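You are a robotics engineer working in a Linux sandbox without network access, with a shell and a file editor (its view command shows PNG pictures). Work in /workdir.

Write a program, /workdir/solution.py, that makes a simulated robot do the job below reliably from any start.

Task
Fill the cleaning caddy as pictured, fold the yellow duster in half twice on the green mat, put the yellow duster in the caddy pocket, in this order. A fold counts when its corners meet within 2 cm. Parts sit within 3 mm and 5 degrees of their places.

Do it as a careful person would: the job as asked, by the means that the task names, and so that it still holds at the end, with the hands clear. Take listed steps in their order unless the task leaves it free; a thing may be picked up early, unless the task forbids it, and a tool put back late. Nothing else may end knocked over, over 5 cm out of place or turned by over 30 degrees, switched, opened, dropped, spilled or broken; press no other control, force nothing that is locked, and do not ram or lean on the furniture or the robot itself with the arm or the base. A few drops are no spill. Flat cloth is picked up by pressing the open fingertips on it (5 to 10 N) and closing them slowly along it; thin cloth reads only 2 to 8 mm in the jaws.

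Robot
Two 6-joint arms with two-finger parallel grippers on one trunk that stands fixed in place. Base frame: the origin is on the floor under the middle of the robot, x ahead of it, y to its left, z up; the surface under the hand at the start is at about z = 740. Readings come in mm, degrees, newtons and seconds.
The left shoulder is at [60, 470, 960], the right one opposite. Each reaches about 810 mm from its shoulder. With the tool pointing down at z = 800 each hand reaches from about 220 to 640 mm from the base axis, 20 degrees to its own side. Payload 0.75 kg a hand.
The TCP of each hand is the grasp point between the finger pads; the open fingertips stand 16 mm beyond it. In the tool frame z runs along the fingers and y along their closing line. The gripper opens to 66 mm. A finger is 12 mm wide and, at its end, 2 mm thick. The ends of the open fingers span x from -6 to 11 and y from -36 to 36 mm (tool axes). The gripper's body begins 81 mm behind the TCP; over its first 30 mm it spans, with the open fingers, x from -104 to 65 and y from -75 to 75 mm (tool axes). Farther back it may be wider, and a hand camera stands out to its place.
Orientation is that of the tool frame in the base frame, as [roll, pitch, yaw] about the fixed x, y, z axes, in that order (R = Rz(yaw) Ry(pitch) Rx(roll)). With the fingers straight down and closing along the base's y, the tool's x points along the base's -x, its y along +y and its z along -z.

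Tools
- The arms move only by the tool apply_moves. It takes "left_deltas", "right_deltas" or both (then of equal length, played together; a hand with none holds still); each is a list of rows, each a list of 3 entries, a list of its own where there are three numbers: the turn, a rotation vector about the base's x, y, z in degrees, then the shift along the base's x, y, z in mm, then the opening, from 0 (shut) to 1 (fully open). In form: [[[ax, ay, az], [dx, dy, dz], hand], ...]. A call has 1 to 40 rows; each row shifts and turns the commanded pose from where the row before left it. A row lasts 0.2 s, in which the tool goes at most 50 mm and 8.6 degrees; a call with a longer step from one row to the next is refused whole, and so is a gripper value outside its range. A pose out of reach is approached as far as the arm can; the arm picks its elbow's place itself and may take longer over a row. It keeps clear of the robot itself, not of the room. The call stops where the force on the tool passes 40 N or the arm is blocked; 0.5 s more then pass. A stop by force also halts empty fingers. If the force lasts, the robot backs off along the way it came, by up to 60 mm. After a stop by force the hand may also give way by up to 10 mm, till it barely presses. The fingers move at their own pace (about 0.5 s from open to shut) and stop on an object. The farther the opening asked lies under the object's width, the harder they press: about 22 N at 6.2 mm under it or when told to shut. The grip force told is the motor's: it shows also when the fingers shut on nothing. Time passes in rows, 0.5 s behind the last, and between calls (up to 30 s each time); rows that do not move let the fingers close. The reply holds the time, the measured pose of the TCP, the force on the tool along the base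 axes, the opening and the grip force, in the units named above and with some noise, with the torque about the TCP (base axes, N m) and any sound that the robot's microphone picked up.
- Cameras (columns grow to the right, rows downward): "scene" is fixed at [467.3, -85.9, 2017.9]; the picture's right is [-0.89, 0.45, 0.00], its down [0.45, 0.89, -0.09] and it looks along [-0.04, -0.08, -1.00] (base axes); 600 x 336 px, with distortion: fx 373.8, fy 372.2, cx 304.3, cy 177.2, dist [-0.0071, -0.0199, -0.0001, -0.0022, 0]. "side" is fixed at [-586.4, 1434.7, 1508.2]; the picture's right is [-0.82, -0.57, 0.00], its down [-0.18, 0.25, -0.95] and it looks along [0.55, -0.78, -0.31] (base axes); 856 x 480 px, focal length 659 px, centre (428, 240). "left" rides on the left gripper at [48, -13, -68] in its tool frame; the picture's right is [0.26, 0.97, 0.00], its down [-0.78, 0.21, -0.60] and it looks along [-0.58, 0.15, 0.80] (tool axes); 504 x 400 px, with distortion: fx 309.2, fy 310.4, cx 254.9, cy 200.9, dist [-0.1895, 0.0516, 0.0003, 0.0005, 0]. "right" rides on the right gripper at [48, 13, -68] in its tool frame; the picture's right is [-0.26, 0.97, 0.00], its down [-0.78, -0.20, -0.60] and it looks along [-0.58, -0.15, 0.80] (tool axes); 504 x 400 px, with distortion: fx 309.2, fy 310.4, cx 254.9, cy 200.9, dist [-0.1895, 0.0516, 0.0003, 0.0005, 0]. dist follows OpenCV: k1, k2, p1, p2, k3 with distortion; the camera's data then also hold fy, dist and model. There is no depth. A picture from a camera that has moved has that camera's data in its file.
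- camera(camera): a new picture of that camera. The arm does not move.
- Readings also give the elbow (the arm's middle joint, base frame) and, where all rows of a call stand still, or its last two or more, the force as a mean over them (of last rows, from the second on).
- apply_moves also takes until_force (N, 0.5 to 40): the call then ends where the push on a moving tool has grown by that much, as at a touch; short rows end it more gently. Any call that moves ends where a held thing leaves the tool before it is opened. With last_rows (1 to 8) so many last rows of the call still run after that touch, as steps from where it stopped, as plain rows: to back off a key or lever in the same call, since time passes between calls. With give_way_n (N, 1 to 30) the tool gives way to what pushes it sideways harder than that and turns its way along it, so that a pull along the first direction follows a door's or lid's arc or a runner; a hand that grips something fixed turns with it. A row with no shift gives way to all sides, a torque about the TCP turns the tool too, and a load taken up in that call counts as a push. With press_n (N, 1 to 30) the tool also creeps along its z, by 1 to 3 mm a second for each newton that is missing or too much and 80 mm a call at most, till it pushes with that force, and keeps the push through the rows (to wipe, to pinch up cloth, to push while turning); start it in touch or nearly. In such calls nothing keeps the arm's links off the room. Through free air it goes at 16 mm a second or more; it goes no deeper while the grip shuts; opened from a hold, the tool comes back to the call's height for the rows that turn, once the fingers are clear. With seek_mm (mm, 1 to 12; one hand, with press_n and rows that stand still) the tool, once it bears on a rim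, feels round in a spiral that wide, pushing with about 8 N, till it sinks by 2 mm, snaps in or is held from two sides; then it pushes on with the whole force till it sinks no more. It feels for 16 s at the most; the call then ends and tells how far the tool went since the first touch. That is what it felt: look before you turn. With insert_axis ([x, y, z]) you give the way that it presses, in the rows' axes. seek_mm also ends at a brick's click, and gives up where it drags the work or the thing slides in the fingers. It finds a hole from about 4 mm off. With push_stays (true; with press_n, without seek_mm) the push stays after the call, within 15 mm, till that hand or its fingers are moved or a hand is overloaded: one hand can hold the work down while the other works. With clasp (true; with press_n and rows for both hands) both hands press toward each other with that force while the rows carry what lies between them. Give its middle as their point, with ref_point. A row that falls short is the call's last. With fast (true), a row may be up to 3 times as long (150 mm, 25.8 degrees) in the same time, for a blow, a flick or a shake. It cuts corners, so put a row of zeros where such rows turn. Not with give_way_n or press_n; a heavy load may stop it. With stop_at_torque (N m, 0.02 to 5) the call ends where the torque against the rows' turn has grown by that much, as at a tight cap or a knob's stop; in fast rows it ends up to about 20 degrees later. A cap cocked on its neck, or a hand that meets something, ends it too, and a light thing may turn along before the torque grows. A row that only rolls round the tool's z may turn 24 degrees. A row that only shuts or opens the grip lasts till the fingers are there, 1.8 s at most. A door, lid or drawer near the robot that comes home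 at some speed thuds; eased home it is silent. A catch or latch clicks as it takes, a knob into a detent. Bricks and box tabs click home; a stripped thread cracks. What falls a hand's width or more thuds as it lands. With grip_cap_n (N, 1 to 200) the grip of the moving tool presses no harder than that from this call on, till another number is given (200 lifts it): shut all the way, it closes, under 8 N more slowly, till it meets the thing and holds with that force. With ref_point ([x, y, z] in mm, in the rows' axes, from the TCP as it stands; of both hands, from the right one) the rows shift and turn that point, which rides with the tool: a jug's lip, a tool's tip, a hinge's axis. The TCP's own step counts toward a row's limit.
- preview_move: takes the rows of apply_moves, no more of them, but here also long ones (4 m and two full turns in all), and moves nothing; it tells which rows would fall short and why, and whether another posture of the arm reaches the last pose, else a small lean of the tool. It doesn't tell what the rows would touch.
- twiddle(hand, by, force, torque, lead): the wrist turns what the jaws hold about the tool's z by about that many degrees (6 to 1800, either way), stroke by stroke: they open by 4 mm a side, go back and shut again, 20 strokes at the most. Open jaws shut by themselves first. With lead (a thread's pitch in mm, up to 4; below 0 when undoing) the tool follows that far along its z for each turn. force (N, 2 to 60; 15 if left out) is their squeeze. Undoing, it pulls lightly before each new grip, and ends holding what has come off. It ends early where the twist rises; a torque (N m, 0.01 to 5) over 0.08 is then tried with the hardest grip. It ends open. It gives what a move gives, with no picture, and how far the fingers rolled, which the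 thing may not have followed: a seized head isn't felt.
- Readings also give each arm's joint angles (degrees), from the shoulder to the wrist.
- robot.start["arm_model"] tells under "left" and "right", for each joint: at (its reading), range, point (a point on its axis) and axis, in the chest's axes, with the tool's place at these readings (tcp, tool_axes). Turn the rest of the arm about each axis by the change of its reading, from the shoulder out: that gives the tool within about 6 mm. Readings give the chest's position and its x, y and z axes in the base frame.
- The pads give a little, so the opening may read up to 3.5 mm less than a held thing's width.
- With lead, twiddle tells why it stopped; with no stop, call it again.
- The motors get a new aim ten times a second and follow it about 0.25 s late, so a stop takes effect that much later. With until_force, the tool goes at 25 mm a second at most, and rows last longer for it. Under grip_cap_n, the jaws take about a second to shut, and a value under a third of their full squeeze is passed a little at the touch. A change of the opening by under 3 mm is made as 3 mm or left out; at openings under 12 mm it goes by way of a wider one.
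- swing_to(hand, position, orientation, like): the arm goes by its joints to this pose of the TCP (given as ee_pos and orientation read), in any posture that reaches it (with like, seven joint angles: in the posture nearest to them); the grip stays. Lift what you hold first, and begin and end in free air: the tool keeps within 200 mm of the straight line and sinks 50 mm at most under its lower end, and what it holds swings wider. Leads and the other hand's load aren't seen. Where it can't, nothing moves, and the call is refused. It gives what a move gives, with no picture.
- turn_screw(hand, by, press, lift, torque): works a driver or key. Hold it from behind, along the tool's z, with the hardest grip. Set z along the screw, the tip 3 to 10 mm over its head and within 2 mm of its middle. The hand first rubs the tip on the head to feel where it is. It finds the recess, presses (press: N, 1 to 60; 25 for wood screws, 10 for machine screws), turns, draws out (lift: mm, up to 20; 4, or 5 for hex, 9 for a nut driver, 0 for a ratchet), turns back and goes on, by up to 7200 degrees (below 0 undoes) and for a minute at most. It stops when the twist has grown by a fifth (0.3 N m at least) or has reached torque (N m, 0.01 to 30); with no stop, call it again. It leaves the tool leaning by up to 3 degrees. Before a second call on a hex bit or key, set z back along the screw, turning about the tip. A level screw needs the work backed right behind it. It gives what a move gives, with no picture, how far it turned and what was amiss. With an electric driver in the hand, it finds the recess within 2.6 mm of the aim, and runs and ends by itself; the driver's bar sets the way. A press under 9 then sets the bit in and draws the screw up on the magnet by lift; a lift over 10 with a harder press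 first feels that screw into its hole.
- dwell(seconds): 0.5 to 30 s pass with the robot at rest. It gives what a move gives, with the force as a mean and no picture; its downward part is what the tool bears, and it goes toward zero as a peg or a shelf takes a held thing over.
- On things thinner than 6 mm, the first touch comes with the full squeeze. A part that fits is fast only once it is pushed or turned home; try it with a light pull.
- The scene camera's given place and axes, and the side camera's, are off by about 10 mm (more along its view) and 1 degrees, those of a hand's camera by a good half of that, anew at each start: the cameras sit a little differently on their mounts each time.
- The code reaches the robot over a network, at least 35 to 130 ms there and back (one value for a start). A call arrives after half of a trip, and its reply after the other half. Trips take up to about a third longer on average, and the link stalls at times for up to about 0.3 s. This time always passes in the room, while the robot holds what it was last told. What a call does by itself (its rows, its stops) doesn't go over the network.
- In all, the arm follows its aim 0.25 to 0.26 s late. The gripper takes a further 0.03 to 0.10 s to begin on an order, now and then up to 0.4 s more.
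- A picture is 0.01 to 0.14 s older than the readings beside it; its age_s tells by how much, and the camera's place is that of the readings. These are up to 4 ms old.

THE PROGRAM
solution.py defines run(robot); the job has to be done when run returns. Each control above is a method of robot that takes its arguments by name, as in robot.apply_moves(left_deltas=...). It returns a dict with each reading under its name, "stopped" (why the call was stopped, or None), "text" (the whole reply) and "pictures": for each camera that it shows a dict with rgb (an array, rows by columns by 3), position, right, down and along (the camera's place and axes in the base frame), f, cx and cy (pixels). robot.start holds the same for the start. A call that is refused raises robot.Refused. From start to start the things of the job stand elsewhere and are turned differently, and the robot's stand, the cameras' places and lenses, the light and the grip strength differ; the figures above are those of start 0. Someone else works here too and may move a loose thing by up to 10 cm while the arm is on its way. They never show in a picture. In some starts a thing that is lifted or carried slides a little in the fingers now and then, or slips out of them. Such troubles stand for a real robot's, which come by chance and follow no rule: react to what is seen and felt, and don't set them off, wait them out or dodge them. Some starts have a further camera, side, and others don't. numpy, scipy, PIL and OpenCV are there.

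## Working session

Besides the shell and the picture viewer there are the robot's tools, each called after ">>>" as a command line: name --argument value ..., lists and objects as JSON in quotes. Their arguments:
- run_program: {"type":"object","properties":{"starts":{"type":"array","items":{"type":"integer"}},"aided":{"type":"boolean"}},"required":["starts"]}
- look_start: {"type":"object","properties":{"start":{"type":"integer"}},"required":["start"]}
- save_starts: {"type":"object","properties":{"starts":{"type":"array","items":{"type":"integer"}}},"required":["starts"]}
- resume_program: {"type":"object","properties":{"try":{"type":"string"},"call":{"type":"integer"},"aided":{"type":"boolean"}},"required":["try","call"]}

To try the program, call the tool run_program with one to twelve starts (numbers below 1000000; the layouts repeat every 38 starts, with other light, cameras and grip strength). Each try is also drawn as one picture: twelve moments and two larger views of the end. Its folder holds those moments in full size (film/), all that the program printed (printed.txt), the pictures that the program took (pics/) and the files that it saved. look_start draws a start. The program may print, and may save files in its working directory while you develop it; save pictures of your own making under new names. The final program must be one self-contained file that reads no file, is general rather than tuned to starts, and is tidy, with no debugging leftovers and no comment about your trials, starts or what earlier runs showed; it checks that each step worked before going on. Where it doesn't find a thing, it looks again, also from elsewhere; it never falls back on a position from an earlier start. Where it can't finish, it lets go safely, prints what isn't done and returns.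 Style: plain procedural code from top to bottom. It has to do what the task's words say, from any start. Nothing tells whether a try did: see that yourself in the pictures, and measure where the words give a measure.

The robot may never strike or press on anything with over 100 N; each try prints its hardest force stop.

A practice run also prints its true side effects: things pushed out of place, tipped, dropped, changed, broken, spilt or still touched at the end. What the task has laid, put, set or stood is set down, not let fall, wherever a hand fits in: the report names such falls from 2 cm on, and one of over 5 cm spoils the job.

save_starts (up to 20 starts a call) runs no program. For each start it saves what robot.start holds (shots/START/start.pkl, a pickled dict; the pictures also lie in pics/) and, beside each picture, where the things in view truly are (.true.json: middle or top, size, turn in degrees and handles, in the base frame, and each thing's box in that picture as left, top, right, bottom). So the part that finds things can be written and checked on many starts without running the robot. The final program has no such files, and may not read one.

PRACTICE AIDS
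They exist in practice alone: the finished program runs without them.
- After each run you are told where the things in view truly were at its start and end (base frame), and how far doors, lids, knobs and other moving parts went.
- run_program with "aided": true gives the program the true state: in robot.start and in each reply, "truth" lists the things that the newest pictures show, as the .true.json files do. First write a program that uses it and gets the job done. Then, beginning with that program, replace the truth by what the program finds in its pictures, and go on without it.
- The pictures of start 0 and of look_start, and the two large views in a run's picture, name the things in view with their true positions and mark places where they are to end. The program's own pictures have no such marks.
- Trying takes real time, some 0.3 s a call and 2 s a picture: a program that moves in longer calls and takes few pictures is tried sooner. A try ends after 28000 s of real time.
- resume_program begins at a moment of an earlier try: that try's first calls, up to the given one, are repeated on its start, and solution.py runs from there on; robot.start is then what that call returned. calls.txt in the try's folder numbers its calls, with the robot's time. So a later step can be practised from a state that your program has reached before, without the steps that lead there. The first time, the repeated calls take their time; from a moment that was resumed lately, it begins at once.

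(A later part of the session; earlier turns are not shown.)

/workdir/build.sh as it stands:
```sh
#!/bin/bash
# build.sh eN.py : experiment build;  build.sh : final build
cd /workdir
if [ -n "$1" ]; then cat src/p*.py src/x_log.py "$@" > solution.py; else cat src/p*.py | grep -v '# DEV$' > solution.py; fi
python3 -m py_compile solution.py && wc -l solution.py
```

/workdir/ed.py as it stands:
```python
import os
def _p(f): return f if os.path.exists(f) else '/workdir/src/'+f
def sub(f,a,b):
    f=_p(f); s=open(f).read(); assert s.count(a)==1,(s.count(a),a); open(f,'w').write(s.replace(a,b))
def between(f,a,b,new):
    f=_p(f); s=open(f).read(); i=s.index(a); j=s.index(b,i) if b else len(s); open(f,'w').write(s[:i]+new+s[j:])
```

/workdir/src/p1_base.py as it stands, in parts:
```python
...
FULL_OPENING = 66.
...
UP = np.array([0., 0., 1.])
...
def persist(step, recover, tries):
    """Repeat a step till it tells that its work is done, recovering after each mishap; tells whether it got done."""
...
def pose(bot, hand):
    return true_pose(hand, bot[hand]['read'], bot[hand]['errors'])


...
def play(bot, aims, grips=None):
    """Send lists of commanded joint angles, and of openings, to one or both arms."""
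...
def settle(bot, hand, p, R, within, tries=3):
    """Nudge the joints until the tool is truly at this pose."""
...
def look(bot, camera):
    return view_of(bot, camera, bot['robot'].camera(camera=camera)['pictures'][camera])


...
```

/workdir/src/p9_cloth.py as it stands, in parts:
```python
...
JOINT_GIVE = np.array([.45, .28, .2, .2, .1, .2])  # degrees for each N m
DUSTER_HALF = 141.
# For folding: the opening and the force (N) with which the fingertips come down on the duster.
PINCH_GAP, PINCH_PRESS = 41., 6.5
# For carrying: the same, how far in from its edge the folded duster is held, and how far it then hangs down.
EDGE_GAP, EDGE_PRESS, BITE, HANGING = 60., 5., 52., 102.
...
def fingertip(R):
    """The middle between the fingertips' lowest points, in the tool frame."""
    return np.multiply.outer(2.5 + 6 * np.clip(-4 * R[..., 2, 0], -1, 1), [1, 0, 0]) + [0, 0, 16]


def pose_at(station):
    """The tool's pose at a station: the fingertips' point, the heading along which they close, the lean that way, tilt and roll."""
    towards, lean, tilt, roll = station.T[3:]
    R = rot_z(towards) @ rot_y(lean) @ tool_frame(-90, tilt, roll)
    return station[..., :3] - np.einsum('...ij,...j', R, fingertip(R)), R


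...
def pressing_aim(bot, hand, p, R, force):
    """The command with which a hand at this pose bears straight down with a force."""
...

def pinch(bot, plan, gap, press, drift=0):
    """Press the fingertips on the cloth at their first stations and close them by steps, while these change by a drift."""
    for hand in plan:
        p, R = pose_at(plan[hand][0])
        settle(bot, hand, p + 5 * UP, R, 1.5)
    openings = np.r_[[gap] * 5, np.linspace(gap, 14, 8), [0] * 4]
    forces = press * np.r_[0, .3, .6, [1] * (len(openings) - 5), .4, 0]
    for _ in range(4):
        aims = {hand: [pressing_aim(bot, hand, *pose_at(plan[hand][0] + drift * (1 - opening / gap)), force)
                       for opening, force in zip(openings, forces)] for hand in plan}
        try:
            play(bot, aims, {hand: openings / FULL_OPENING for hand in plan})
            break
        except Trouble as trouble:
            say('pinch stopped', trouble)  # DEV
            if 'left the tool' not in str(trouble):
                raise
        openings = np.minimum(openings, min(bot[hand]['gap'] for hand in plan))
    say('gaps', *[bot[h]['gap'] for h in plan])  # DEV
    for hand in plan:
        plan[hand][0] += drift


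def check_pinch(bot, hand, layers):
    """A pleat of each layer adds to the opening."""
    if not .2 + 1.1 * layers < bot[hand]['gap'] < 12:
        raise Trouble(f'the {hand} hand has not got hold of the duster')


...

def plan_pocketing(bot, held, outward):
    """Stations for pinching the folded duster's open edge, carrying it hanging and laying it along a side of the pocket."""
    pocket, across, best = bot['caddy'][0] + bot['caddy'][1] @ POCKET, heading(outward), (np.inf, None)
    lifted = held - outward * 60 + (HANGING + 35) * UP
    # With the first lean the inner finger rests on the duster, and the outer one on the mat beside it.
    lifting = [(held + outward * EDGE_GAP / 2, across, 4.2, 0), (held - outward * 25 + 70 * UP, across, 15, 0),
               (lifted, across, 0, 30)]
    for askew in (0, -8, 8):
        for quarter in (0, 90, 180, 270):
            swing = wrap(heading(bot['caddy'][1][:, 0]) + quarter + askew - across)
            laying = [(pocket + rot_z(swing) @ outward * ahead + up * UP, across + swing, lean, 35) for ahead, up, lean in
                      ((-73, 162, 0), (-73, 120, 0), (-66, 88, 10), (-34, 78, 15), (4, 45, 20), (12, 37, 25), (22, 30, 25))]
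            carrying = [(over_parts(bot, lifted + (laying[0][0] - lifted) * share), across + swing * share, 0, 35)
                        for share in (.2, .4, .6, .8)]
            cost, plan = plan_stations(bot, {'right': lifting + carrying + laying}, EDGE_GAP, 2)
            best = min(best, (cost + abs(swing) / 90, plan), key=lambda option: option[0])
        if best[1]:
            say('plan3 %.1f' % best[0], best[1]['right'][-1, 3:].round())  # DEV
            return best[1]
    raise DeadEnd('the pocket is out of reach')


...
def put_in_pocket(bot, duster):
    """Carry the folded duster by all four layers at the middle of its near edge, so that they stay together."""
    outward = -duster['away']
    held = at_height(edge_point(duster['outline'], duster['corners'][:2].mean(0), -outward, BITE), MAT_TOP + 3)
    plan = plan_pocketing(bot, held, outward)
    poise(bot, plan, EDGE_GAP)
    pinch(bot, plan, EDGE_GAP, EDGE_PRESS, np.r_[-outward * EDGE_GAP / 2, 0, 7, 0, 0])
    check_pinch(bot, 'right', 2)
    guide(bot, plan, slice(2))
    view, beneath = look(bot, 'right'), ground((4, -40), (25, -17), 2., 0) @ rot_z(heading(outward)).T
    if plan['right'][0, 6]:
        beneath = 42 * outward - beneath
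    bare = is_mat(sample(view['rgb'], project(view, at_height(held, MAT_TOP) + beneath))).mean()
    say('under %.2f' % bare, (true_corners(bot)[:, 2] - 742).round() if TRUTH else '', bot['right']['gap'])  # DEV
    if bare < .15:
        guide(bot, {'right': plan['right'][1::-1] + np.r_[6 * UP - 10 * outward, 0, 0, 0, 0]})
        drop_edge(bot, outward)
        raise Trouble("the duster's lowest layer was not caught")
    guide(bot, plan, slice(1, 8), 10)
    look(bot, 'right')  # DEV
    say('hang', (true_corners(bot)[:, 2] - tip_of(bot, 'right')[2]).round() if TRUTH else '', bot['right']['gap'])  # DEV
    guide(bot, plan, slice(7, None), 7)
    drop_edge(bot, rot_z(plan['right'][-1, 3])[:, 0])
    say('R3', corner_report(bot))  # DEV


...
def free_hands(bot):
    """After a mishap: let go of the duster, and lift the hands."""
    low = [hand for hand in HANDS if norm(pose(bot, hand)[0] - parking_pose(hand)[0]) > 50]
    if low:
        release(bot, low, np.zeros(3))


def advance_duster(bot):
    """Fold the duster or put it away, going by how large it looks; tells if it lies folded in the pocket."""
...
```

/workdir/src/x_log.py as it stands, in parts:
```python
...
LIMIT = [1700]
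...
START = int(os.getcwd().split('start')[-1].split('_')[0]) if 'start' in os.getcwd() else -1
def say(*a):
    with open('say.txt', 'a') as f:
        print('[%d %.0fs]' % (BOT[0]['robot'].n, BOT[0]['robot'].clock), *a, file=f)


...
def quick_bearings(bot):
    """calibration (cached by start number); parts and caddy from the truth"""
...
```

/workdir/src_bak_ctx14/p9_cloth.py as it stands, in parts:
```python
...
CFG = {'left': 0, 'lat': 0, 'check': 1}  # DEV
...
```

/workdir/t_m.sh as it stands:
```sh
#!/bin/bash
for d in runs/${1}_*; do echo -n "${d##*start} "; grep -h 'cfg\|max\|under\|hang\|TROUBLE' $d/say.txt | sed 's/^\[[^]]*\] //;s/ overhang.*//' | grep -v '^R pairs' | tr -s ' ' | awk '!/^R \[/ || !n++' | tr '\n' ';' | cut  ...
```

```bash
cd /workdir; cp -r src src_bak_065; cat > /tmp/ed1.py <<'EOF'
from ed import *
f='src/p9_cloth.py'
between(f,"def pinch(bot","def check_pinch",'''def pinch(bot, plan, gap, press, drift=lambda opening: 0):
    """Press the fingertips on the cloth at their first stations and close them by steps, while these change by a drift."""
    for hand in plan:
        p, R = pose_at(plan[hand][0])
        settle(bot, hand, p + 5 * UP, R, 1.5)
    openings = np.r_[[gap] * 5, np.linspace(gap, 14, 8 if gap < 50 else CFG['n']), [0] * 4]
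    forces = press * np.r_[0, .3, .6, [1] * (len(openings) - 5), .4, 0]
    if gap > 50 and CFG['pics']:  # DEV
        for a, b in zip([0] + CFG['pics'], CFG['pics']):  # DEV
            aims = {hand: [pressing_aim(bot, hand, *pose_at(plan[hand][0] + drift(opening)), force) for opening, force in zip(openings[a:b], forces[a:b])] for hand in plan}  # DEV
            try:  # DEV
                play(bot, aims, {hand: openings[a:b] / FULL_OPENING for hand in plan})  # DEV
            except Trouble as trouble:  # DEV
                say('pinch stopped', trouble)  # DEV
            look(bot, 'right')  # DEV
            p, R = pose(bot, 'right')  # DEV
            say('stage g%.0f' % bot['right']['gap'], np.sort([(p + R @ (fingertip(R) + [0, s * bot['right']['gap'] / 2, 0]))[2] - 742 for s in (-1, 1)]), bot['right']['force'].round())  # DEV
        openings, forces = openings[b:], forces[b:]  # DEV
    for _ in range(4):
        aims = {hand: [pressing_aim(bot, hand, *pose_at(plan[hand][0] + drift(opening)), force)
                       for opening, force in zip(openings, forces)] for hand in plan}
        try:
            play(bot, aims, {hand: openings / FULL_OPENING for hand in plan})
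            break
        except Trouble as trouble:
            say('pinch stopped', trouble)  # DEV
            if 'left the tool' not in str(trouble):
                raise
        openings = np.minimum(openings, min(bot[hand]['gap'] for hand in plan))
    say('gaps', *[bot[h]['gap'] for h in plan])  # DEV
    gap > 50 and look(bot, 'right')  # DEV
    for hand in plan:
        plan[hand][0] += drift(0)


''')
sub(f,"DUSTER_HALF = 141.\n","DUSTER_HALF = 141.\nCFG = {'n': 12, 'pics': [], 'h0': 4.4, 'h1': 4.4, 'least': 10.5, 'check': 1}  # DEV\n")
sub(f,"def plan_pocketing(",'''def edge_lean(opening):
    """The lean with which the inner finger rests on the folded duster, and the outer one on the mat beside it."""
    return np.degrees(np.arcsin(np.interp(opening, [14, 60], [CFG['h1'], CFG['h0']]) / max(opening, CFG['least'])))


def plan_pocketing(''')
sub(f,"""    # With the first lean the inner finger rests on the duster, and the outer one on the mat beside it.
    lifting = [(held + outward * EDGE_GAP / 2, across, 4.2, 0),""","""    lifting = [(held + outward * EDGE_GAP / 2, across, edge_lean(EDGE_GAP), 0),""")
sub(f,"np.r_[-outward * EDGE_GAP / 2, 0, 7, 0, 0])","lambda opening: np.r_[outward * (opening - EDGE_GAP) / 2, 0, edge_lean(opening) - edge_lean(EDGE_GAP), 0, 0])")
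EOF
PYTHONPATH=. python3 /tmp/ed1.py; cat > e45.py <<'EOF'


def experiment(bot):
    LIMIT[0] = 400
    k = STARTS.index(START) % 2
    CFG.update(pics=[10, 14, 17], h1=(4.4, 5.2)[k], least=(10.5, 12)[k])
    quick_bearings(bot)
    say('cfg', k)
    persist(lambda: advance_duster(bot), lambda: free_hands(bot), 3)


STARTS = [168, 154, 170, 9, 1026, 1028, 1032, 1057, 1013, 1020, 1030, 162]
EOF
./build.sh e45.py; grep -n "def between" -A8 ed.py; sed -n '/^def pinch/,/^def draping/p' src/p9_cloth.py | tail -14
```

```text
2260 solution.py
5:def between(f,a,b,new):
6-    f=_p(f); s=open(f).read(); i=s.index(a); j=s.index(b,i) if b else len(s); open(f,'w').write(s[:i]+new+s[j:])
        openings = np.minimum(openings, min(bot[hand]['gap'] for hand in plan))
    say('gaps', *[bot[h]['gap'] for h in plan])  # DEV
    gap > 50 and look(bot, 'right')  # DEV
    for hand in plan:
        plan[hand][0] += drift(0)


def check_pinch(bot, hand, layers):
    """A pleat of each layer adds to the opening."""
    if not .2 + 1.1 * layers < bot[hand]['gap'] < 12:
        raise Trouble(f'the {hand} hand has not got hold of the duster')


def draping(end, towards, leans):
```

>>> run_program --starts '[168,154,170,9,1026,1028,1032,1057,1013,1020,1030,162]' --aided true

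```text
start 168: the program ran to its end; ended at 149 s after 48 calls; force stops 1, the hardest at 40 N; side effects: care cloth is still touched; picture: runs/066_start168/film.png
truly, at the start (base frame, mm): cleaning caddy middle [643.0, -500.0, 753.0], turned 93.0 degrees; contact spray can middle [596.0, 102.0, 792.0], turned -62.0 degrees; key polish bottle middle [652.0, 298.0, 788.0], turned 128.0 degrees; swab tube middle [688.0, 204.0, 782.0], turned -22.0 degrees; key brush middle [485.0, 140.0, 786.0], turned -177.0 degrees; head cleaner bottle middle [680.0, 138.0, 775.0], turned 133.0 degrees; fader grease pot middle [395.0, 326.0, 763.0], turned 31.0 degrees; dust blower middle [574.0, 210.0, 794.0], turned -172.0 degrees; cleaning cassette box middle [422.0, 219.0, 773.0], turned -88.0 degrees; screen wipes pack middle [417.0, 117.0, 770.0], turned 65.0 degrees; yellow duster middle [511.0, -136.0, 743.0], its own corners [[354.0, -2.0, 743.0], [376.0, -282.0, 744.0], [659.0, -265.0, 743.0], [637.0, 15.0, 743.0]], 100% lying open; green mat top [510.0, -135.0, 742.0], turned -90.0 degrees; caddy pocket top [716.0, -496.0, 746.0], turned 93.0 degrees; yellow patch plug middle [393.0, 584.0, 745.0], turned -177.0 degrees; yellow patch plug middle [437.0, 584.0, 745.0], turned -176.0 degrees; modular synth middle [540.0, 755.0, 772.0], turned -90.0 degrees
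truly, at the end (base frame, mm): cleaning caddy middle [643.0, -500.0, 753.0], turned 93.0 degrees; contact spray can middle [596.0, 102.0, 792.0], turned -62.0 degrees; key polish bottle middle [652.0, 298.0, 788.0], turned 128.0 degrees; swab tube middle [688.0, 204.0, 782.0], turned -22.0 degrees; key brush middle [485.0, 140.0, 786.0], turned -177.0 degrees; head cleaner bottle middle [680.0, 138.0, 775.0], turned 133.0 degrees; fader grease pot middle [395.0, 326.0, 763.0], turned 31.0 degrees; dust blower middle [574.0, 210.0, 794.0], turned -172.0 degrees; cleaning cassette box middle [422.0, 219.0, 773.0], turned -88.0 degrees; screen wipes pack middle [417.0, 117.0, 770.0], turned 65.0 degrees; yellow duster middle [437.0, -127.0, 749.0], its own corners [[365.0, -83.0, 743.0], [356.0, -99.0, 744.0], [354.0, -95.0, 743.0], [363.0, -98.0, 743.0]], 24% lying open; green mat top [510.0, -135.0, 742.0], turned -90.0 degrees; caddy pocket top [716.0, -496.0, 746.0], turned 93.0 degrees; yellow patch plug middle [393.0, 584.0, 745.0], turned -177.0 degrees; yellow patch plug middle [437.0, 584.0, 745.0], turned -176.0 degrees; yellow patch lead middle [415.0, 487.0, 742.0]
Mishap: stopped in row 2 (right hand): the force on the tool passed its limit at 40 N (the readings are from after the stop); the commanded pose is now the measured one

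start 154: the program ran to its end; ended at 168 s after 54 calls; force stops 1, the hardest at 40 N; side effects: none; picture: runs/066_start154/film.png
truly, at the start (base frame, mm): cleaning caddy middle [475.0, -413.0, 753.0], turned 97.0 degrees; contact spray can middle [777.0, 230.0, 792.0], turned 134.0 degrees; key polish bottle middle [531.0, 404.0, 788.0], turned -45.0 degrees; swab tube middle [747.0, 389.0, 782.0], turned 0.0 degrees; key brush middle [536.0, 268.0, 786.0], turned 174.0 degrees; head cleaner bottle middle [594.0, 229.0, 775.0], turned -6.0 degrees; fader grease pot middle [611.0, 324.0, 763.0], turned 71.0 degrees; dust blower middle [357.0, 399.0, 794.0], turned 70.0 degrees; cleaning cassette box middle [460.0, 236.0, 773.0], turned -110.0 degrees; screen wipes pack middle [439.0, 324.0, 770.0], turned 158.0 degrees; yellow duster middle [511.0, -36.0, 743.0], its own corners [[354.0, 98.0, 743.0], [376.0, -182.0, 744.0], [659.0, -165.0, 743.0], [637.0, 115.0, 743.0]], 100% lying open; green mat top [510.0, -35.0, 742.0], turned -90.0 degrees; caddy pocket top [548.0, -404.0, 746.0], turned 97.0 degrees; yellow patch plug middle [393.0, 684.0, 745.0], turned -177.0 degrees; yellow patch plug middle [437.0, 684.0, 745.0], turned -176.0 degrees; yellow patch lead middle [415.0, 587.0, 742.0]
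truly, at the end (base frame, mm): cleaning caddy middle [475.0, -413.0, 753.0], turned 97.0 degrees; contact spray can middle [777.0, 230.0, 792.0], turned 134.0 degrees; key polish bottle middle [531.0, 404.0, 788.0], turned -45.0 degrees; swab tube middle [747.0, 389.0, 782.0], turned 0.0 degrees; key brush middle [536.0, 268.0, 786.0], turned 174.0 degrees; head cleaner bottle middle [594.0, 229.0, 775.0], turned -6.0 degrees; fader grease pot middle [611.0, 324.0, 763.0], turned 71.0 degrees; dust blower middle [357.0, 399.0, 794.0], turned 70.0 degrees; cleaning cassette box middle [460.0, 236.0, 773.0], turned -110.0 degrees; screen wipes pack middle [439.0, 324.0, 770.0], turned 158.0 degrees; yellow duster middle [561.0, -410.0, 752.0], its own corners [[499.0, -347.0, 747.0], [488.0, -347.0, 754.0], [486.0, -345.0, 749.0], [491.0, -354.0, 747.0]], 27% lying open; green mat top [510.0, -35.0, 742.0], turned -90.0 degrees; caddy pocket top [548.0, -404.0, 746.0], turned 97.0 degrees; yellow patch plug middle [393.0, 684.0, 745.0], turned -177.0 degrees; yellow patch lead middle [415.0, 587.0, 742.0]; yellow patch plug middle [437.0, 684.0, 745.0], turned -176.0 degrees

start 170: the program ran to its end; ended at 160 s after 53 calls; force stops 0; side effects: none; picture: runs/066_start170/film.png
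truly, at the start (base frame, mm): cleaning caddy middle [494.0, -403.0, 754.0], turned -173.0 degrees; contact spray can middle [699.0, 207.0, 792.0], turned -84.0 degrees; key polish bottle middle [694.0, 271.0, 788.0], turned -34.0 degrees; swab tube middle [631.0, 362.0, 782.0], turned -159.0 degrees; key brush middle [514.0, 349.0, 786.0], turned -107.0 degrees; head cleaner bottle middle [459.0, 350.0, 775.0], turned -42.0 degrees; fader grease pot middle [371.0, 222.0, 763.0], turned 136.0 degrees; dust blower middle [486.0, 217.0, 794.0], turned -28.0 degrees; cleaning cassette box middle [312.0, 327.0, 773.0], turned -48.0 degrees; screen wipes pack middle [600.0, 292.0, 770.0], turned 99.0 degrees; yellow duster middle [461.0, -36.0, 743.0], its own corners [[304.0, 98.0, 743.0], [326.0, -182.0, 744.0], [609.0, -165.0, 743.0], [587.0, 115.0, 743.0]], 100% lying open; green mat top [460.0, -35.0, 742.0], turned -90.0 degrees; caddy pocket top [485.0, -330.0, 747.0], turned -173.0 degrees; caddy leaflet middle [745.0, -44.0, 873.0], turned -91.0 degrees; orange patch lead middle [455.0, 512.0, 742.0]; purple patch lead middle [545.0, 512.0, 742.0]
truly, at the end (base frame, mm): cleaning caddy middle [494.0, -403.0, 754.0], turned -173.0 degrees; contact spray can middle [699.0, 207.0, 792.0], turned -84.0 degrees; key polish bottle middle [694.0, 271.0, 788.0], turned -34.0 degrees; swab tube middle [631.0, 362.0, 782.0], turned -159.0 degrees; key brush middle [514.0, 349.0, 786.0], turned -107.0 degrees; head cleaner bottle middle [459.0, 350.0, 775.0], turned -42.0 degrees; fader grease pot middle [371.0, 222.0, 763.0], turned 136.0 degrees; dust blower middle [486.0, 217.0, 794.0], turned -28.0 degrees; cleaning cassette box middle [312.0, 327.0, 773.0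], turned -48.0 degrees; screen wipes pack middle [600.0, 292.0, 770.0], turned 99.0 degrees; yellow duster middle [493.0, -329.0, 754.0], its own corners [[427.0, -267.0, 749.0], [420.0, -276.0, 754.0], [416.0, -273.0, 750.0], [419.0, -278.0, 749.0]], 26% lying open; green mat top [460.0, -35.0, 742.0], turned -90.0 degrees; caddy pocket top [485.0, -330.0, 747.0], turned -173.0 degrees; yellow patch plug middle [343.0, 684.0, 745.0], turned -177.0 degrees; yellow patch lead middle [365.0, 587.0, 742.0]; yellow patch plug middle [387.0, 684.0, 745.0], turned -176.0 degrees

start 9: the program ran to its end; ended at 143 s after 51 calls; force stops 1, the hardest at 40 N; side effects: care cloth is still touched; picture: runs/066_start9/film.png
truly, at the start (base frame, mm): cleaning caddy middle [548.0, -442.0, 753.0], turned 100.0 degrees; contact spray can middle [321.0, 179.0, 792.0], turned 97.0 degrees; key polish bottle middle [556.0, 334.0, 788.0], turned 69.0 degrees; swab tube middle [721.0, 346.0, 782.0], turned -73.0 degrees; key brush middle [720.0, 283.0, 786.0], turned -155.0 degrees; head cleaner bottle middle [601.0, 258.0, 775.0], turned 149.0 degrees; fader grease pot middle [306.0, 303.0, 763.0], turned 7.0 degrees; dust blower middle [519.0, 171.0, 794.0], turned -111.0 degrees; cleaning cassette box middle [453.0, 266.0, 773.0], turned -44.0 degrees; screen wipes pack middle [298.0, 122.0, 771.0], turned -138.0 degrees; yellow duster middle [438.0, -76.0, 743.0], its own corners [[281.0, 58.0, 743.0], [303.0, -223.0, 744.0], [587.0, -204.0, 743.0], [564.0, 76.0, 743.0]], 100% lying open; green mat top [460.0, -85.0, 742.0], turned -90.0 degrees; caddy pocket top [621.0, -429.0, 746.0], turned 100.0 degrees; yellow patch plug middle [343.0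, 634.0, 745.0], turned -177.0 degrees; yellow patch plug middle [387.0, 634.0, 745.0], turned -176.0 degrees; modular synth middle [490.0, 805.0, 772.0], turned -90.0 degrees
truly, at the end (base frame, mm): cleaning caddy middle [548.0, -442.0, 753.0], turned 100.0 degrees; contact spray can middle [321.0, 179.0, 792.0], turned 97.0 degrees; key polish bottle middle [556.0, 334.0, 788.0], turned 69.0 degrees; swab tube middle [721.0, 346.0, 782.0], turned -73.0 degrees; key brush middle [720.0, 283.0, 786.0], turned -155.0 degrees; head cleaner bottle middle [601.0, 258.0, 775.0], turned 149.0 degrees; fader grease pot middle [306.0, 303.0, 763.0], turned 7.0 degrees; dust blower middle [519.0, 171.0, 794.0], turned -111.0 degrees; cleaning cassette box middle [453.0, 266.0, 773.0], turned -44.0 degrees; screen wipes pack middle [298.0, 122.0, 771.0], turned -138.0 degrees; yellow duster middle [386.0, -126.0, 749.0], its own corners [[309.0, -89.0, 743.0], [302.0, -97.0, 754.0], [300.0, -96.0, 743.0], [308.0, -95.0, 744.0]], 24% lying open; green mat top [460.0, -85.0, 742.0], turned -90.0 degrees; caddy pocket top [621.0, -429.0, 746.0], turned 100.0 degrees; yellow patch plug middle [343.0, 634.0, 745.0], turned -177.0 degrees; yellow patch plug middle [387.0, 634.0, 745.0], turned -176.0 degrees; yellow patch lead middle [365.0, 537.0, 742.0]
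Mishap: stopped in row 2 (right hand): the force on the tool passed its limit at 40 N (the readings are from after the stop); the commanded pose is now the measured one

start 1026: the program ran to its end; ended at 187 s after 59 calls; force stops 0; side effects: none; picture: runs/066_start1026/film.png
truly, at the start (base frame, mm): cleaning caddy middle [496.0, -529.0, 753.0], turned -92.0 degrees; contact spray can middle [306.0, 272.0, 792.0], turned -56.0 degrees; key polish bottle middle [548.0, 134.0, 788.0], turned 142.0 degrees; swab tube middle [579.0, 216.0, 782.0], turned -48.0 degrees; key brush middle [475.0, 73.0, 786.0], turned -59.0 degrees; head cleaner bottle middle [617.0, 140.0, 775.0], turned -5.0 degrees; fader grease pot middle [309.0, 60.0, 763.0], turned -157.0 degrees; dust blower middle [489.0, 254.0, 794.0], turned -165.0 degrees; cleaning cassette box middle [459.0, 160.0, 773.0], turned -109.0 degrees; screen wipes pack middle [415.0, 66.0, 770.0], turned -98.0 degrees; yellow duster middle [414.0, -217.0, 743.0], its own corners [[252.0, -90.0, 743.0], [285.0, -369.0, 744.0], [567.0, -340.0, 743.0], [534.0, -61.0, 743.0]], 100% lying open; green mat top [410.0, -185.0, 742.0], turned -90.0 degrees; caddy pocket top [423.0, -527.0, 746.0], turned -92.0 degrees; modular synth middle [440.0, 705.0, 772.0], turned -90.0 degrees; yellow patch plug middle [337.0, 534.0, 745.0], turned -176.0 degrees; yellow patch plug middle [293.0, 534.0, 745.0], turned -177.0 degrees
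truly, at the end (base frame, mm): cleaning caddy middle [496.0, -529.0, 753.0], turned -92.0 degrees; contact spray can middle [306.0, 272.0, 792.0], turned -56.0 degrees; key polish bottle middle [548.0, 134.0, 788.0], turned 142.0 degrees; swab tube middle [579.0, 216.0, 782.0], turned -48.0 degrees; key brush middle [475.0, 73.0, 786.0], turned -59.0 degrees; head cleaner bottle middle [617.0, 140.0, 775.0], turned -5.0 degrees; fader grease pot middle [309.0, 60.0, 763.0], turned -157.0 degrees; dust blower middle [489.0, 254.0, 794.0], turned -165.0 degrees; cleaning cassette box middle [459.0, 160.0, 773.0], turned -109.0 degrees; screen wipes pack middle [428.0, 75.0, 750.0], turned -85.0 degrees; yellow duster middle [427.0, -525.0, 752.0], its own corners [[365.0, -457.0, 747.0], [359.0, -463.0, 754.0], [356.0, -459.0, 751.0], [360.0, -470.0, 750.0]], 28% lying open; green mat top [410.0, -185.0, 742.0], turned -90.0 degrees; caddy pocket top [423.0, -527.0, 746.0], turned -92.0 degrees; yellow patch plug middle [293.0, 534.0, 745.0], turned -177.0 degrees; yellow patch plug middle [337.0, 534.0, 745.0], turned -176.0 degrees; modular synth middle [440.0, 705.0, 772.0], turned -90.0 degrees

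start 1028: the program ran to its end; ended at 161 s after 61 calls; force stops 1, the hardest at 40 N; side effects: none; picture: runs/066_start1028/film.png
truly, at the start (base frame, mm): cleaning caddy middle [475.0, -413.0, 753.0], turned 97.0 degrees; contact spray can middle [777.0, 230.0, 792.0], turned 134.0 degrees; key polish bottle middle [531.0, 404.0, 788.0], turned -45.0 degrees; swab tube middle [747.0, 389.0, 782.0], turned 0.0 degrees; key brush middle [536.0, 268.0, 786.0], turned 174.0 degrees; head cleaner bottle middle [594.0, 229.0, 775.0], turned -6.0 degrees; fader grease pot middle [611.0, 324.0, 763.0], turned 71.0 degrees; dust blower middle [357.0, 399.0, 794.0], turned 70.0 degrees; cleaning cassette box middle [460.0, 236.0, 773.0], turned -110.0 degrees; screen wipes pack middle [439.0, 324.0, 770.0], turned 158.0 degrees; yellow duster middle [511.0, -36.0, 743.0], its own corners [[354.0, 98.0, 743.0], [376.0, -182.0, 744.0], [659.0, -165.0, 743.0], [637.0, 115.0, 743.0]], 100% lying open; green mat top [510.0, -35.0, 742.0], turned -90.0 degrees; caddy pocket top [548.0, -404.0, 746.0], turned 97.0 degrees; orange patch lead middle [505.0, 512.0, 742.0]
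truly, at the end (base frame, mm): cleaning caddy middle [475.0, -413.0, 753.0], turned 97.0 degrees; contact spray can middle [777.0, 230.0, 792.0], turned 134.0 degrees; key polish bottle middle [531.0, 404.0, 788.0], turned -45.0 degrees; swab tube middle [747.0, 389.0, 782.0], turned 0.0 degrees; key brush middle [536.0, 268.0, 786.0], turned 174.0 degrees; head cleaner bottle middle [594.0, 229.0, 775.0], turned -6.0 degrees; fader grease pot middle [611.0, 324.0, 763.0], turned 71.0 degrees; dust blower middle [357.0, 399.0, 794.0], turned 70.0 degrees; cleaning cassette box middle [460.0, 236.0, 773.0], turned -110.0 degrees; screen wipes pack middle [439.0, 324.0, 770.0], turned 158.0 degrees; yellow duster middle [428.0, -140.0, 748.0], its own corners [[345.0, -94.0, 743.0], [343.0, -109.0, 747.0], [337.0, -120.0, 745.0], [338.0, -122.0, 743.0]], 27% lying open; green mat top [510.0, -35.0, 742.0], turned -90.0 degrees; caddy pocket top [548.0, -404.0, 746.0], turned 97.0 degrees; yellow patch plug middle [393.0, 684.0, 745.0], turned -177.0 degrees; yellow patch lead middle [415.0, 587.0, 742.0]; yellow patch plug middle [437.0, 684.0, 745.0], turned -176.0 degrees
Mishap: the duster's lowest layer was not caught

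start 1032: the program ran to its end; ended at 164 s after 56 calls; force stops 0; side effects: none; picture: runs/066_start1032/film.png
truly, at the start (base frame, mm): cleaning caddy middle [464.0, -347.0, 753.0], turned -80.0 degrees; contact spray can middle [631.0, 370.0, 792.0], turned 12.0 degrees; key polish bottle middle [752.0, 305.0, 788.0], turned -61.0 degrees; swab tube middle [378.0, 331.0, 782.0], turned -53.0 degrees; key brush middle [497.0, 314.0, 786.0], turned -1.0 degrees; head cleaner bottle middle [391.0, 260.0, 775.0], turned -114.0 degrees; fader grease pot middle [303.0, 299.0, 763.0], turned 80.0 degrees; dust blower middle [585.0, 443.0, 794.0], turned -179.0 degrees; cleaning cassette box middle [438.0, 412.0, 773.0], turned -73.0 degrees; screen wipes pack middle [563.0, 325.0, 770.0], turned 84.0 degrees; yellow duster middle [449.0, 23.0, 743.0], its own corners [[302.0, 168.0, 743.0], [304.0, -113.0, 744.0], [587.0, -116.0, 743.0], [586.0, 164.0, 743.0]], 100% lying open; green mat top [460.0, 15.0, 742.0], turned -90.0 degrees; caddy pocket top [392.0, -360.0, 746.0], turned -80.0 degrees; orange patch lead middle [455.0, 562.0, 742.0]
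truly, at the end (base frame, mm): cleaning caddy middle [464.0, -347.0, 753.0], turned -80.0 degrees; contact spray can middle [631.0, 370.0, 792.0], turned 12.0 degrees; key polish bottle middle [752.0, 305.0, 788.0], turned -61.0 degrees; swab tube middle [378.0, 331.0, 782.0], turned -53.0 degrees; key brush middle [497.0, 314.0, 786.0], turned -1.0 degrees; head cleaner bottle middle [391.0, 260.0, 775.0], turned -114.0 degrees; fader grease pot middle [303.0, 299.0, 763.0], turned 80.0 degrees; dust blower middle [585.0, 443.0, 794.0], turned -179.0 degrees; cleaning cassette box middle [438.0, 412.0, 773.0], turned -73.0 degrees; screen wipes pack middle [563.0, 325.0, 770.0], turned 84.0 degrees; yellow duster middle [400.0, -355.0, 752.0], its own corners [[328.0, -305.0, 747.0], [318.0, -313.0, 750.0], [314.0, -313.0, 747.0], [324.0, -317.0, 747.0]], 26% lying open; green mat top [460.0, 15.0, 742.0], turned -90.0 degrees; caddy pocket top [392.0, -360.0, 746.0], turned -80.0 degrees; yellow patch lead middle [365.0, 637.0, 742.0]; orange patch lead middle [455.0, 562.0, 742.0]; purple patch lead middle [545.0, 562.0, 742.0]

start 1057: the program ran to its end; ended at 140 s after 44 calls; force stops 1, the hardest at 43 N; side effects: care cloth is still touched; picture: runs/066_start1057/film.png
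truly, at the start (base frame, mm): cleaning caddy middle [511.0, -458.0, 753.0], turned 96.0 degrees; contact spray can middle [779.0, 224.0, 792.0], turned 89.0 degrees; key polish bottle middle [489.0, 215.0, 788.0], turned 144.0 degrees; swab tube middle [568.0, 187.0, 782.0], turned -85.0 degrees; key brush middle [575.0, 259.0, 786.0], turned -2.0 degrees; head cleaner bottle middle [391.0, 282.0, 775.0], turned 164.0 degrees; fader grease pot middle [303.0, 208.0, 763.0], turned 132.0 degrees; dust blower middle [703.0, 348.0, 794.0], turned -127.0 degrees; cleaning cassette box middle [464.0, 359.0, 773.0], turned -106.0 degrees; screen wipes pack middle [409.0, 194.0, 770.0], turned -88.0 degrees; yellow duster middle [444.0, -20.0, 743.0], its own corners [[287.0, 114.0, 743.0], [309.0, -166.0, 744.0], [592.0, -149.0, 743.0], [570.0, 131.0, 743.0]], 100% lying open; green mat top [460.0, -35.0, 742.0], turned -90.0 degrees; caddy pocket top [584.0, -451.0, 746.0], turned 96.0 degrees; yellow patch plug middle [343.0, 684.0, 745.0], turned -177.0 degrees; yellow patch plug middle [387.0, 684.0, 745.0], turned -176.0 degrees; yellow patch lead middle [365.0, 587.0, 742.0]
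truly, at the end (base frame, mm): cleaning caddy middle [511.0, -458.0, 753.0], turned 96.0 degrees; contact spray can middle [779.0, 224.0, 792.0], turned 89.0 degrees; key polish bottle middle [489.0, 215.0, 788.0], turned 144.0 degrees; swab tube middle [568.0, 187.0, 782.0], turned -85.0 degrees; key brush middle [575.0, 259.0, 786.0], turned -2.0 degrees; head cleaner bottle middle [391.0, 282.0, 775.0], turned 164.0 degrees; fader grease pot middle [303.0, 208.0, 763.0], turned 132.0 degrees; dust blower middle [703.0, 348.0, 794.0], turned -127.0 degrees; cleaning cassette box middle [464.0, 359.0, 773.0], turned -106.0 degrees; screen wipes pack middle [409.0, 194.0, 770.0], turned -88.0 degrees; yellow duster middle [377.0, -129.0, 749.0], its own corners [[298.0, -88.0, 743.0], [292.0, -98.0, 761.0], [290.0, -97.0, 744.0], [295.0, -95.0, 743.0]], 25% lying open; green mat top [460.0, -35.0, 742.0], turned -90.0 degrees; caddy pocket top [584.0, -451.0, 746.0], turned 96.0 degrees; yellow patch plug middle [343.0, 684.0, 745.0], turned -177.0 degrees; yellow patch lead middle [365.0, 587.0, 742.0]; yellow patch plug middle [387.0, 684.0, 745.0], turned -176.0 degrees
answer
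Refused: row 1 steps farther than a row can; nothing moved

start 1013: the program ran to its end; ended at 162 s after 55 calls; force stops 0; side effects: none; picture: runs/066_start1013/film.png
truly, at the start (base frame, mm): cleaning caddy middle [457.0, -351.0, 753.0], turned -86.0 degrees; contact spray can middle [427.0, 279.0, 792.0], turned 131.0 degrees; key polish bottle middle [557.0, 435.0, 788.0], turned 116.0 degrees; swab tube middle [473.0, 352.0, 782.0], turned -149.0 degrees; key brush middle [659.0, 313.0, 786.0], turned -10.0 degrees; head cleaner bottle middle [732.0, 371.0, 775.0], turned -66.0 degrees; fader grease pot middle [599.0, 293.0, 763.0], turned -95.0 degrees; dust blower middle [498.0, 279.0, 794.0], turned -48.0 degrees; cleaning cassette box middle [350.0, 383.0, 773.0], turned -75.0 degrees; screen wipes pack middle [316.0, 279.0, 770.0], turned -15.0 degrees; yellow duster middle [448.0, -10.0, 743.0], its own corners [[298.0, 131.0, 743.0], [306.0, -150.0, 744.0], [590.0, -146.0, 743.0], [581.0, 135.0, 743.0]], 100% lying open; green mat top [460.0, 15.0, 742.0], turned -90.0 degrees; caddy pocket top [384.0, -356.0, 746.0], turned -86.0 degrees; orange patch lead middle [455.0, 562.0, 742.0]; purple patch lead middle [545.0, 562.0, 742.0]; caddy leaflet middle [744.0, 15.0, 873.0], turned -90.0 degrees
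truly, at the end (base frame, mm): cleaning caddy middle [457.0, -351.0, 753.0], turned -86.0 degrees; contact spray can middle [427.0, 279.0, 792.0], turned 131.0 degrees; key polish bottle middle [557.0, 435.0, 788.0], turned 116.0 degrees; swab tube middle [473.0, 352.0, 782.0], turned -149.0 degrees; key brush middle [659.0, 313.0, 786.0], turned -10.0 degrees; head cleaner bottle middle [732.0, 371.0, 775.0], turned -66.0 degrees; fader grease pot middle [599.0, 293.0, 763.0], turned -95.0 degrees; dust blower middle [498.0, 279.0, 794.0], turned -48.0 degrees; cleaning cassette box middle [350.0, 383.0, 773.0], turned -75.0 degrees; screen wipes pack middle [316.0, 279.0, 770.0], turned -15.0 degrees; yellow duster middle [393.0, -354.0, 753.0], its own corners [[328.0, -292.0, 747.0], [321.0, -298.0, 753.0], [318.0, -293.0, 750.0], [324.0, -291.0, 748.0]], 27% lying open; green mat top [460.0, 15.0, 742.0], turned -90.0 degrees; caddy pocket top [384.0, -356.0, 746.0], turned -86.0 degrees; yellow patch lead middle [365.0, 637.0, 742.0]; yellow patch plug middle [343.0, 734.0, 745.0], turned -177.0 degrees; yellow patch plug middle [387.0, 734.0, 745.0], turned -176.0 degrees

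start 1020: the program ran to its end; ended at 145 s after 48 calls; force stops 1, the hardest at 40 N; side effects: care cloth is still touched; picture: runs/066_start1020/film.png
truly, at the start (base frame, mm): cleaning caddy middle [469.0, -414.0, 753.0], turned -69.0 degrees; contact spray can middle [512.0, 405.0, 792.0], turned 49.0 degrees; key polish bottle middle [549.0, 244.0, 788.0], turned -20.0 degrees; swab tube middle [291.0, 359.0, 782.0], turned -171.0 degrees; key brush middle [348.0, 298.0, 786.0], turned 113.0 degrees; head cleaner bottle middle [578.0, 183.0, 775.0], turned -117.0 degrees; fader grease pot middle [471.0, 219.0, 763.0], turned -130.0 degrees; dust blower middle [670.0, 279.0, 794.0], turned -149.0 degrees; cleaning cassette box middle [423.0, 338.0, 773.0], turned -114.0 degrees; screen wipes pack middle [601.0, 388.0, 770.0], turned 96.0 degrees; yellow duster middle [456.0, -16.0, 743.0], its own corners [[287.0, 103.0, 743.0], [336.0, -174.0, 744.0], [616.0, -130.0, 743.0], [567.0, 146.0, 743.0]], 100% lying open; green mat top [460.0, -35.0, 742.0], turned -90.0 degrees; caddy pocket top [401.0, -441.0, 746.0], turned -69.0 degrees; modular synth middle [490.0, 855.0, 772.0], turned -90.0 degrees; yellow patch plug middle [387.0, 684.0, 745.0], turned -176.0 degrees; yellow patch plug middle [343.0, 684.0, 745.0], turned -177.0 degrees
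truly, at the end (base frame, mm): cleaning caddy middle [469.0, -414.0, 753.0], turned -69.0 degrees; contact spray can middle [512.0, 405.0, 792.0], turned 49.0 degrees; key polish bottle middle [549.0, 244.0, 788.0], turned -20.0 degrees; swab tube middle [291.0, 359.0, 782.0], turned -171.0 degrees; key brush middle [348.0, 298.0, 786.0], turned 113.0 degrees; head cleaner bottle middle [578.0, 183.0, 775.0], turned -117.0 degrees; fader grease pot middle [471.0, 219.0, 763.0], turned -130.0 degrees; dust blower middle [670.0, 279.0, 794.0], turned -149.0 degrees; cleaning cassette box middle [423.0, 338.0, 773.0], turned -114.0 degrees; screen wipes pack middle [601.0, 388.0, 770.0], turned 96.0 degrees; yellow duster middle [389.0, -126.0, 750.0], its own corners [[314.0, -85.0, 743.0], [303.0, -100.0, 743.0], [302.0, -95.0, 743.0], [311.0, -90.0, 743.0]], 24% lying open; green mat top [460.0, -35.0, 742.0], turned -90.0 degrees; caddy pocket top [401.0, -441.0, 746.0], turned -69.0 degrees; yellow patch plug middle [343.0, 684.0, 745.0], turned -177.0 degrees; yellow patch lead middle [365.0, 587.0, 742.0]; yellow patch plug middle [387.0, 684.0, 745.0], turned -176.0 degrees
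Mishap: stopped in row 4 (right hand): the force on the tool passed its limit at 40 N (the readings are from after the stop); the commanded pose is now the measured one

start 1030: the program ran to its end; ended at 162 s after 55 calls; force stops 0; side effects: none; picture: runs/066_start1030/film.png
truly, at the start (base frame, mm): cleaning caddy middle [506.0, -346.0, 753.0], turned -80.0 degrees; contact spray can middle [547.0, 263.0, 792.0], turned 139.0 degrees; key polish bottle middle [698.0, 427.0, 788.0], turned -55.0 degrees; swab tube middle [631.0, 353.0, 782.0], turned -105.0 degrees; key brush middle [330.0, 244.0, 786.0], turned 56.0 degrees; head cleaner bottle middle [282.0, 333.0, 775.0], turned -39.0 degrees; fader grease pot middle [353.0, 305.0, 763.0], turned 107.0 degrees; dust blower middle [612.0, 463.0, 794.0], turned -40.0 degrees; cleaning cassette box middle [405.0, 398.0, 773.0], turned -111.0 degrees; screen wipes pack middle [467.0, 275.0, 770.0], turned 78.0 degrees; yellow duster middle [481.0, 18.0, 743.0], its own corners [[319.0, 145.0, 743.0], [352.0, -134.0, 744.0], [635.0, -105.0, 743.0], [601.0, 174.0, 743.0]], 100% lying open; green mat top [460.0, 15.0, 742.0], turned -90.0 degrees; caddy pocket top [434.0, -359.0, 746.0], turned -80.0 degrees; yellow patch plug middle [343.0, 734.0, 745.0], turned -177.0 degrees; yellow patch plug middle [387.0, 734.0, 745.0], turned -176.0 degrees; yellow patch lead middle [365.0, 637.0, 742.0]
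truly, at the end (base frame, mm): cleaning caddy middle [506.0, -346.0, 753.0], turned -80.0 degrees; contact spray can middle [547.0, 263.0, 792.0], turned 139.0 degrees; key polish bottle middle [698.0, 427.0, 788.0], turned -55.0 degrees; swab tube middle [631.0, 353.0, 782.0], turned -105.0 degrees; key brush middle [330.0, 244.0, 786.0], turned 56.0 degrees; head cleaner bottle middle [282.0, 333.0, 775.0], turned -39.0 degrees; fader grease pot middle [353.0, 305.0, 763.0], turned 107.0 degrees; dust blower middle [612.0, 463.0, 794.0], turned -40.0 degrees; cleaning cassette box middle [405.0, 398.0, 773.0], turned -111.0 degrees; screen wipes pack middle [467.0, 275.0, 770.0], turned 78.0 degrees; yellow duster middle [436.0, -365.0, 753.0], its own corners [[365.0, -311.0, 747.0], [368.0, -308.0, 752.0], [359.0, -308.0, 750.0], [365.0, -308.0, 749.0]], 26% lying open; green mat top [460.0, 15.0, 742.0], turned -90.0 degrees; caddy pocket top [434.0, -359.0, 746.0], turned -80.0 degrees; yellow patch lead middle [365.0, 637.0, 742.0]; yellow patch plug middle [387.0, 734.0, 745.0], turned -176.0 degrees; orange patch plug middle [433.0, 659.0, 745.0], turned -177.0 degrees

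start 162: the program ran to its end; ended at 169 s after 60 calls; force stops 1, the hardest at 40 N; side effects: none; picture: runs/066_start162/film.png
truly, at the start (base frame, mm): cleaning caddy middle [443.0, -311.0, 753.0], turned -96.0 degrees; contact spray can middle [368.0, 250.0, 792.0], turned 6.0 degrees; key polish bottle middle [639.0, 492.0, 788.0], turned -37.0 degrees; swab tube middle [292.0, 253.0, 782.0], turned 145.0 degrees; key brush middle [758.0, 355.0, 786.0], turned -107.0 degrees; head cleaner bottle middle [435.0, 260.0, 775.0], turned 7.0 degrees; fader grease pot middle [651.0, 317.0, 763.0], turned -16.0 degrees; dust blower middle [539.0, 456.0, 794.0], turned 82.0 degrees; cleaning cassette box middle [513.0, 307.0, 773.0], turned -86.0 degrees; screen wipes pack middle [394.0, 375.0, 770.0], turned -65.0 degrees; yellow duster middle [479.0, 5.0, 743.0], its own corners [[324.0, 141.0, 743.0], [342.0, -139.0, 744.0], [625.0, -126.0, 743.0], [607.0, 154.0, 743.0]], 100% lying open; green mat top [460.0, 15.0, 742.0], turned -90.0 degrees; caddy pocket top [370.0, -304.0, 746.0], turned -96.0 degrees; yellow patch plug middle [343.0, 734.0, 745.0], turned -177.0 degrees; yellow patch plug middle [387.0, 734.0, 745.0], turned -176.0 degrees; yellow patch lead middle [365.0, 637.0, 742.0]
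truly, at the end (base frame, mm): cleaning caddy middle [443.0, -311.0, 753.0], turned -96.0 degrees; contact spray can middle [368.0, 250.0, 792.0], turned 6.0 degrees; key polish bottle middle [639.0, 492.0, 788.0], turned -37.0 degrees; swab tube middle [292.0, 253.0, 782.0], turned 145.0 degrees; key brush middle [758.0, 355.0, 786.0], turned -107.0 degrees; head cleaner bottle middle [435.0, 260.0, 775.0], turned 7.0 degrees; fader grease pot middle [651.0, 317.0, 763.0], turned -16.0 degrees; dust blower middle [539.0, 456.0, 794.0], turned 82.0 degrees; cleaning cassette box middle [513.0, 307.0, 773.0], turned -86.0 degrees; screen wipes pack middle [394.0, 375.0, 770.0], turned -65.0 degrees; yellow duster middle [376.0, -305.0, 753.0], its own corners [[323.0, -234.0, 747.0], [313.0, -237.0, 753.0], [311.0, -232.0, 750.0], [314.0, -235.0, 748.0]], 27% lying open; green mat top [460.0, 15.0, 742.0], turned -90.0 degrees; caddy pocket top [370.0, -304.0, 746.0], turned -96.0 degrees; yellow patch lead middle [365.0, 637.0, 742.0]; yellow patch plug middle [343.0, 734.0, 745.0], turned -177.0 degrees; yellow patch plug middle [387.0, 734.0, 745.0], turned -176.0 degrees
```

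```bash
cd /workdir; sed -i 's/cfg\\|max/cfg\\|stage\\|max/; s/cut -c1-300/cut -c1-420/' t_m.sh; ./t_m.sh 066
```

```text
1013 cfg 0;R [2 8 2] [ 0 0 -4] z749 max 9;stage g44 [-0.7 2.5] [-7. -8. 14.];stage g26 [0.3 3.4] [ 2. 3. -1.];stage g14 [0.3 4.6] [ 0. 2. -2.];under 1.00 [70. 93. 86. 72.] 7.6;hang [13. 30. 23. 17.] 7.6;R3 [ 4 10 7] [ 1 0 -5] z753 max 11;
1026 cfg 0;R [ 7 11 4] [-15 -6 -8] z750 max 16;stage g42 [-0.5 2.6] [-12. -12. 22.];stage g18 [-0. 2.5] [-3. -2. 12.];stage g14 [0.1 4.3] [-3. -2. 5.];under 1.00 [ 72. 104. 88. 86.] 3.6;hang [13. 36. 21. 20.] 3.6;R3 [5 9 6] [-13 -2 -6] z754 max 14;
1030 cfg 0;R [ 6 10 5] [-3 1 -6] z749 max 11;stage g43 [-1.4 2. ] [ -9. -10. 16.];stage g25 [-1. 2.7] [-3. -1. 14.];stage g14 [-0.7 3.6] [-7. -4. 18.];under 0.91 [66. 77. 67. 68.] 3.7;hang [-3. 9. 1. 4.] 3.7;R3 [ 0 6 -3] [3 4 3] z752 max 9;
1032 cfg 0;R [5 9 5] [-2 3 1] z749 max 9;stage g43 [-0.5 2.9] [ 2. 2. -0.];stage g26 [-0.7 3. ] [-8. -6. 20.];stage g14 [-0.1 4.3] [ 0. -2. -0.];under 1.00 [52. 67. 65. 67.] 4.6;hang [-8. -0. -1. -0.] 4.6;R3 [ 7 16 12] [-10 -4 -5] z750 max 16;
168 cfg 0;R [ 5 12 4] [-5 -1 -4] z749 max 12;stage g43 [-0.1 3.3] [-3. -3. -1.];stage g25 [-0.6 3. ] [-1. 0. -1.];stage g15 [-0.2 4.1] [-12. -7. 23.];TROUBLE stopped in row 2 (right hand): the force on the tool passed its limit at 40 N (the readings are from after the stop); the commanded pose is now the measured one;
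170 cfg 0;R [ 8 13 8] [-7 -4 -8] z750 max 14;stage g44 [-0.6 3.1] [-8. -7. 14.];stage g25 [-0.6 3. ] [-0. -0. 2.];stage g13 [-0. 3.9] [-9. -5. 20.];under 1.00 [66. 72. 68. 70.] 6.9;hang [-3. 3. -1. 2.] 6.9;R3 [ 9 12 8] [-10 -4 -8] z754 max 14;
1020 cfg 1;R [4 9 5] [-2 1 -6] z749 max 10;stage g43 [-0.2 3.6] [-0. -0. -1.];stage g24 [0.2 4.1] [ 0. 0. -1.];stage g12 [-0.3 4.1] [-13. -8. 22.];TROUBLE stopped in row 4 (right hand): the force on the tool passed its limit at 40 N (the readings are from after the stop); the commanded pose is now the measured one;
1028 cfg 1;R [ 9 14 7] [0 5 2] z749 max 15;stage g41 [-0.2 3.2] [2. 2. 1.];stage g25 [-0.1 3.8] [ 0. -0. -0.];stage g13 [0.6 5.1] [ 0. 0. -1.];under 0.01 [ 1. 82. 62. 59.] 7.3;TROUBLE the duster's lowest layer was not caught;
1057 cfg 1;R [ 6 11 6] [-3 -2 -6] z749 max 12;stage g43 [0.6 4.3] [-1. -2. 0.];stage g29 [0.2 4.5] [-15. -13. 30.];stage g19 [0.7 3.6] [-1. -2. 0.];
154 cfg 1;R [ 6 12 6] [-2 2 -1] z749 max 13;stage g44 [-0.4 3. ] [-7. -6. 16.];stage g26 [-0.5 3.4] [-13. -12. 27.];stage g17 [0.4 3. ] [ 0. -0. 2.];under 1.00 [49. 84. 70. 68.] 6.6;hang [-12. 19. 4. 2.] 6.4;R3 [ 8 13 11] [-6 3 1] z754 max 13;
162 cfg 1;R [ 8 10 6] [-4 1 -6] z749 max 11;stage g43 [-1.1 2.5] [-6. -6. 17.];stage g28 [-0.9 3.6] [-10. -7. 23.];stage g14 [-0.1 3.5] [-1. -2. 0.];under 1.00 [ 67. 101. 91. 89.] 4.2;hang [ 6. 35. 24. 21.] 4.2;R3 [ 9 12 10] [-2 1 -4] z753 max 13;
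9 cfg 1;R [ 4 11 3] [-1 2 -1] z749 max 11;stage g41 [0.4 3.7] [ 0. 2. -1.];stage g27 [0.3 4.2] [-1. -1. -0.];stage g13 [0.5 5.2] [-11. -7. 23.];TROUBLE stopped in row 2 (right hand): the force on the tool passed its limit at 40 N (the readings are from after the stop); the commanded pose is now the measured one;
```

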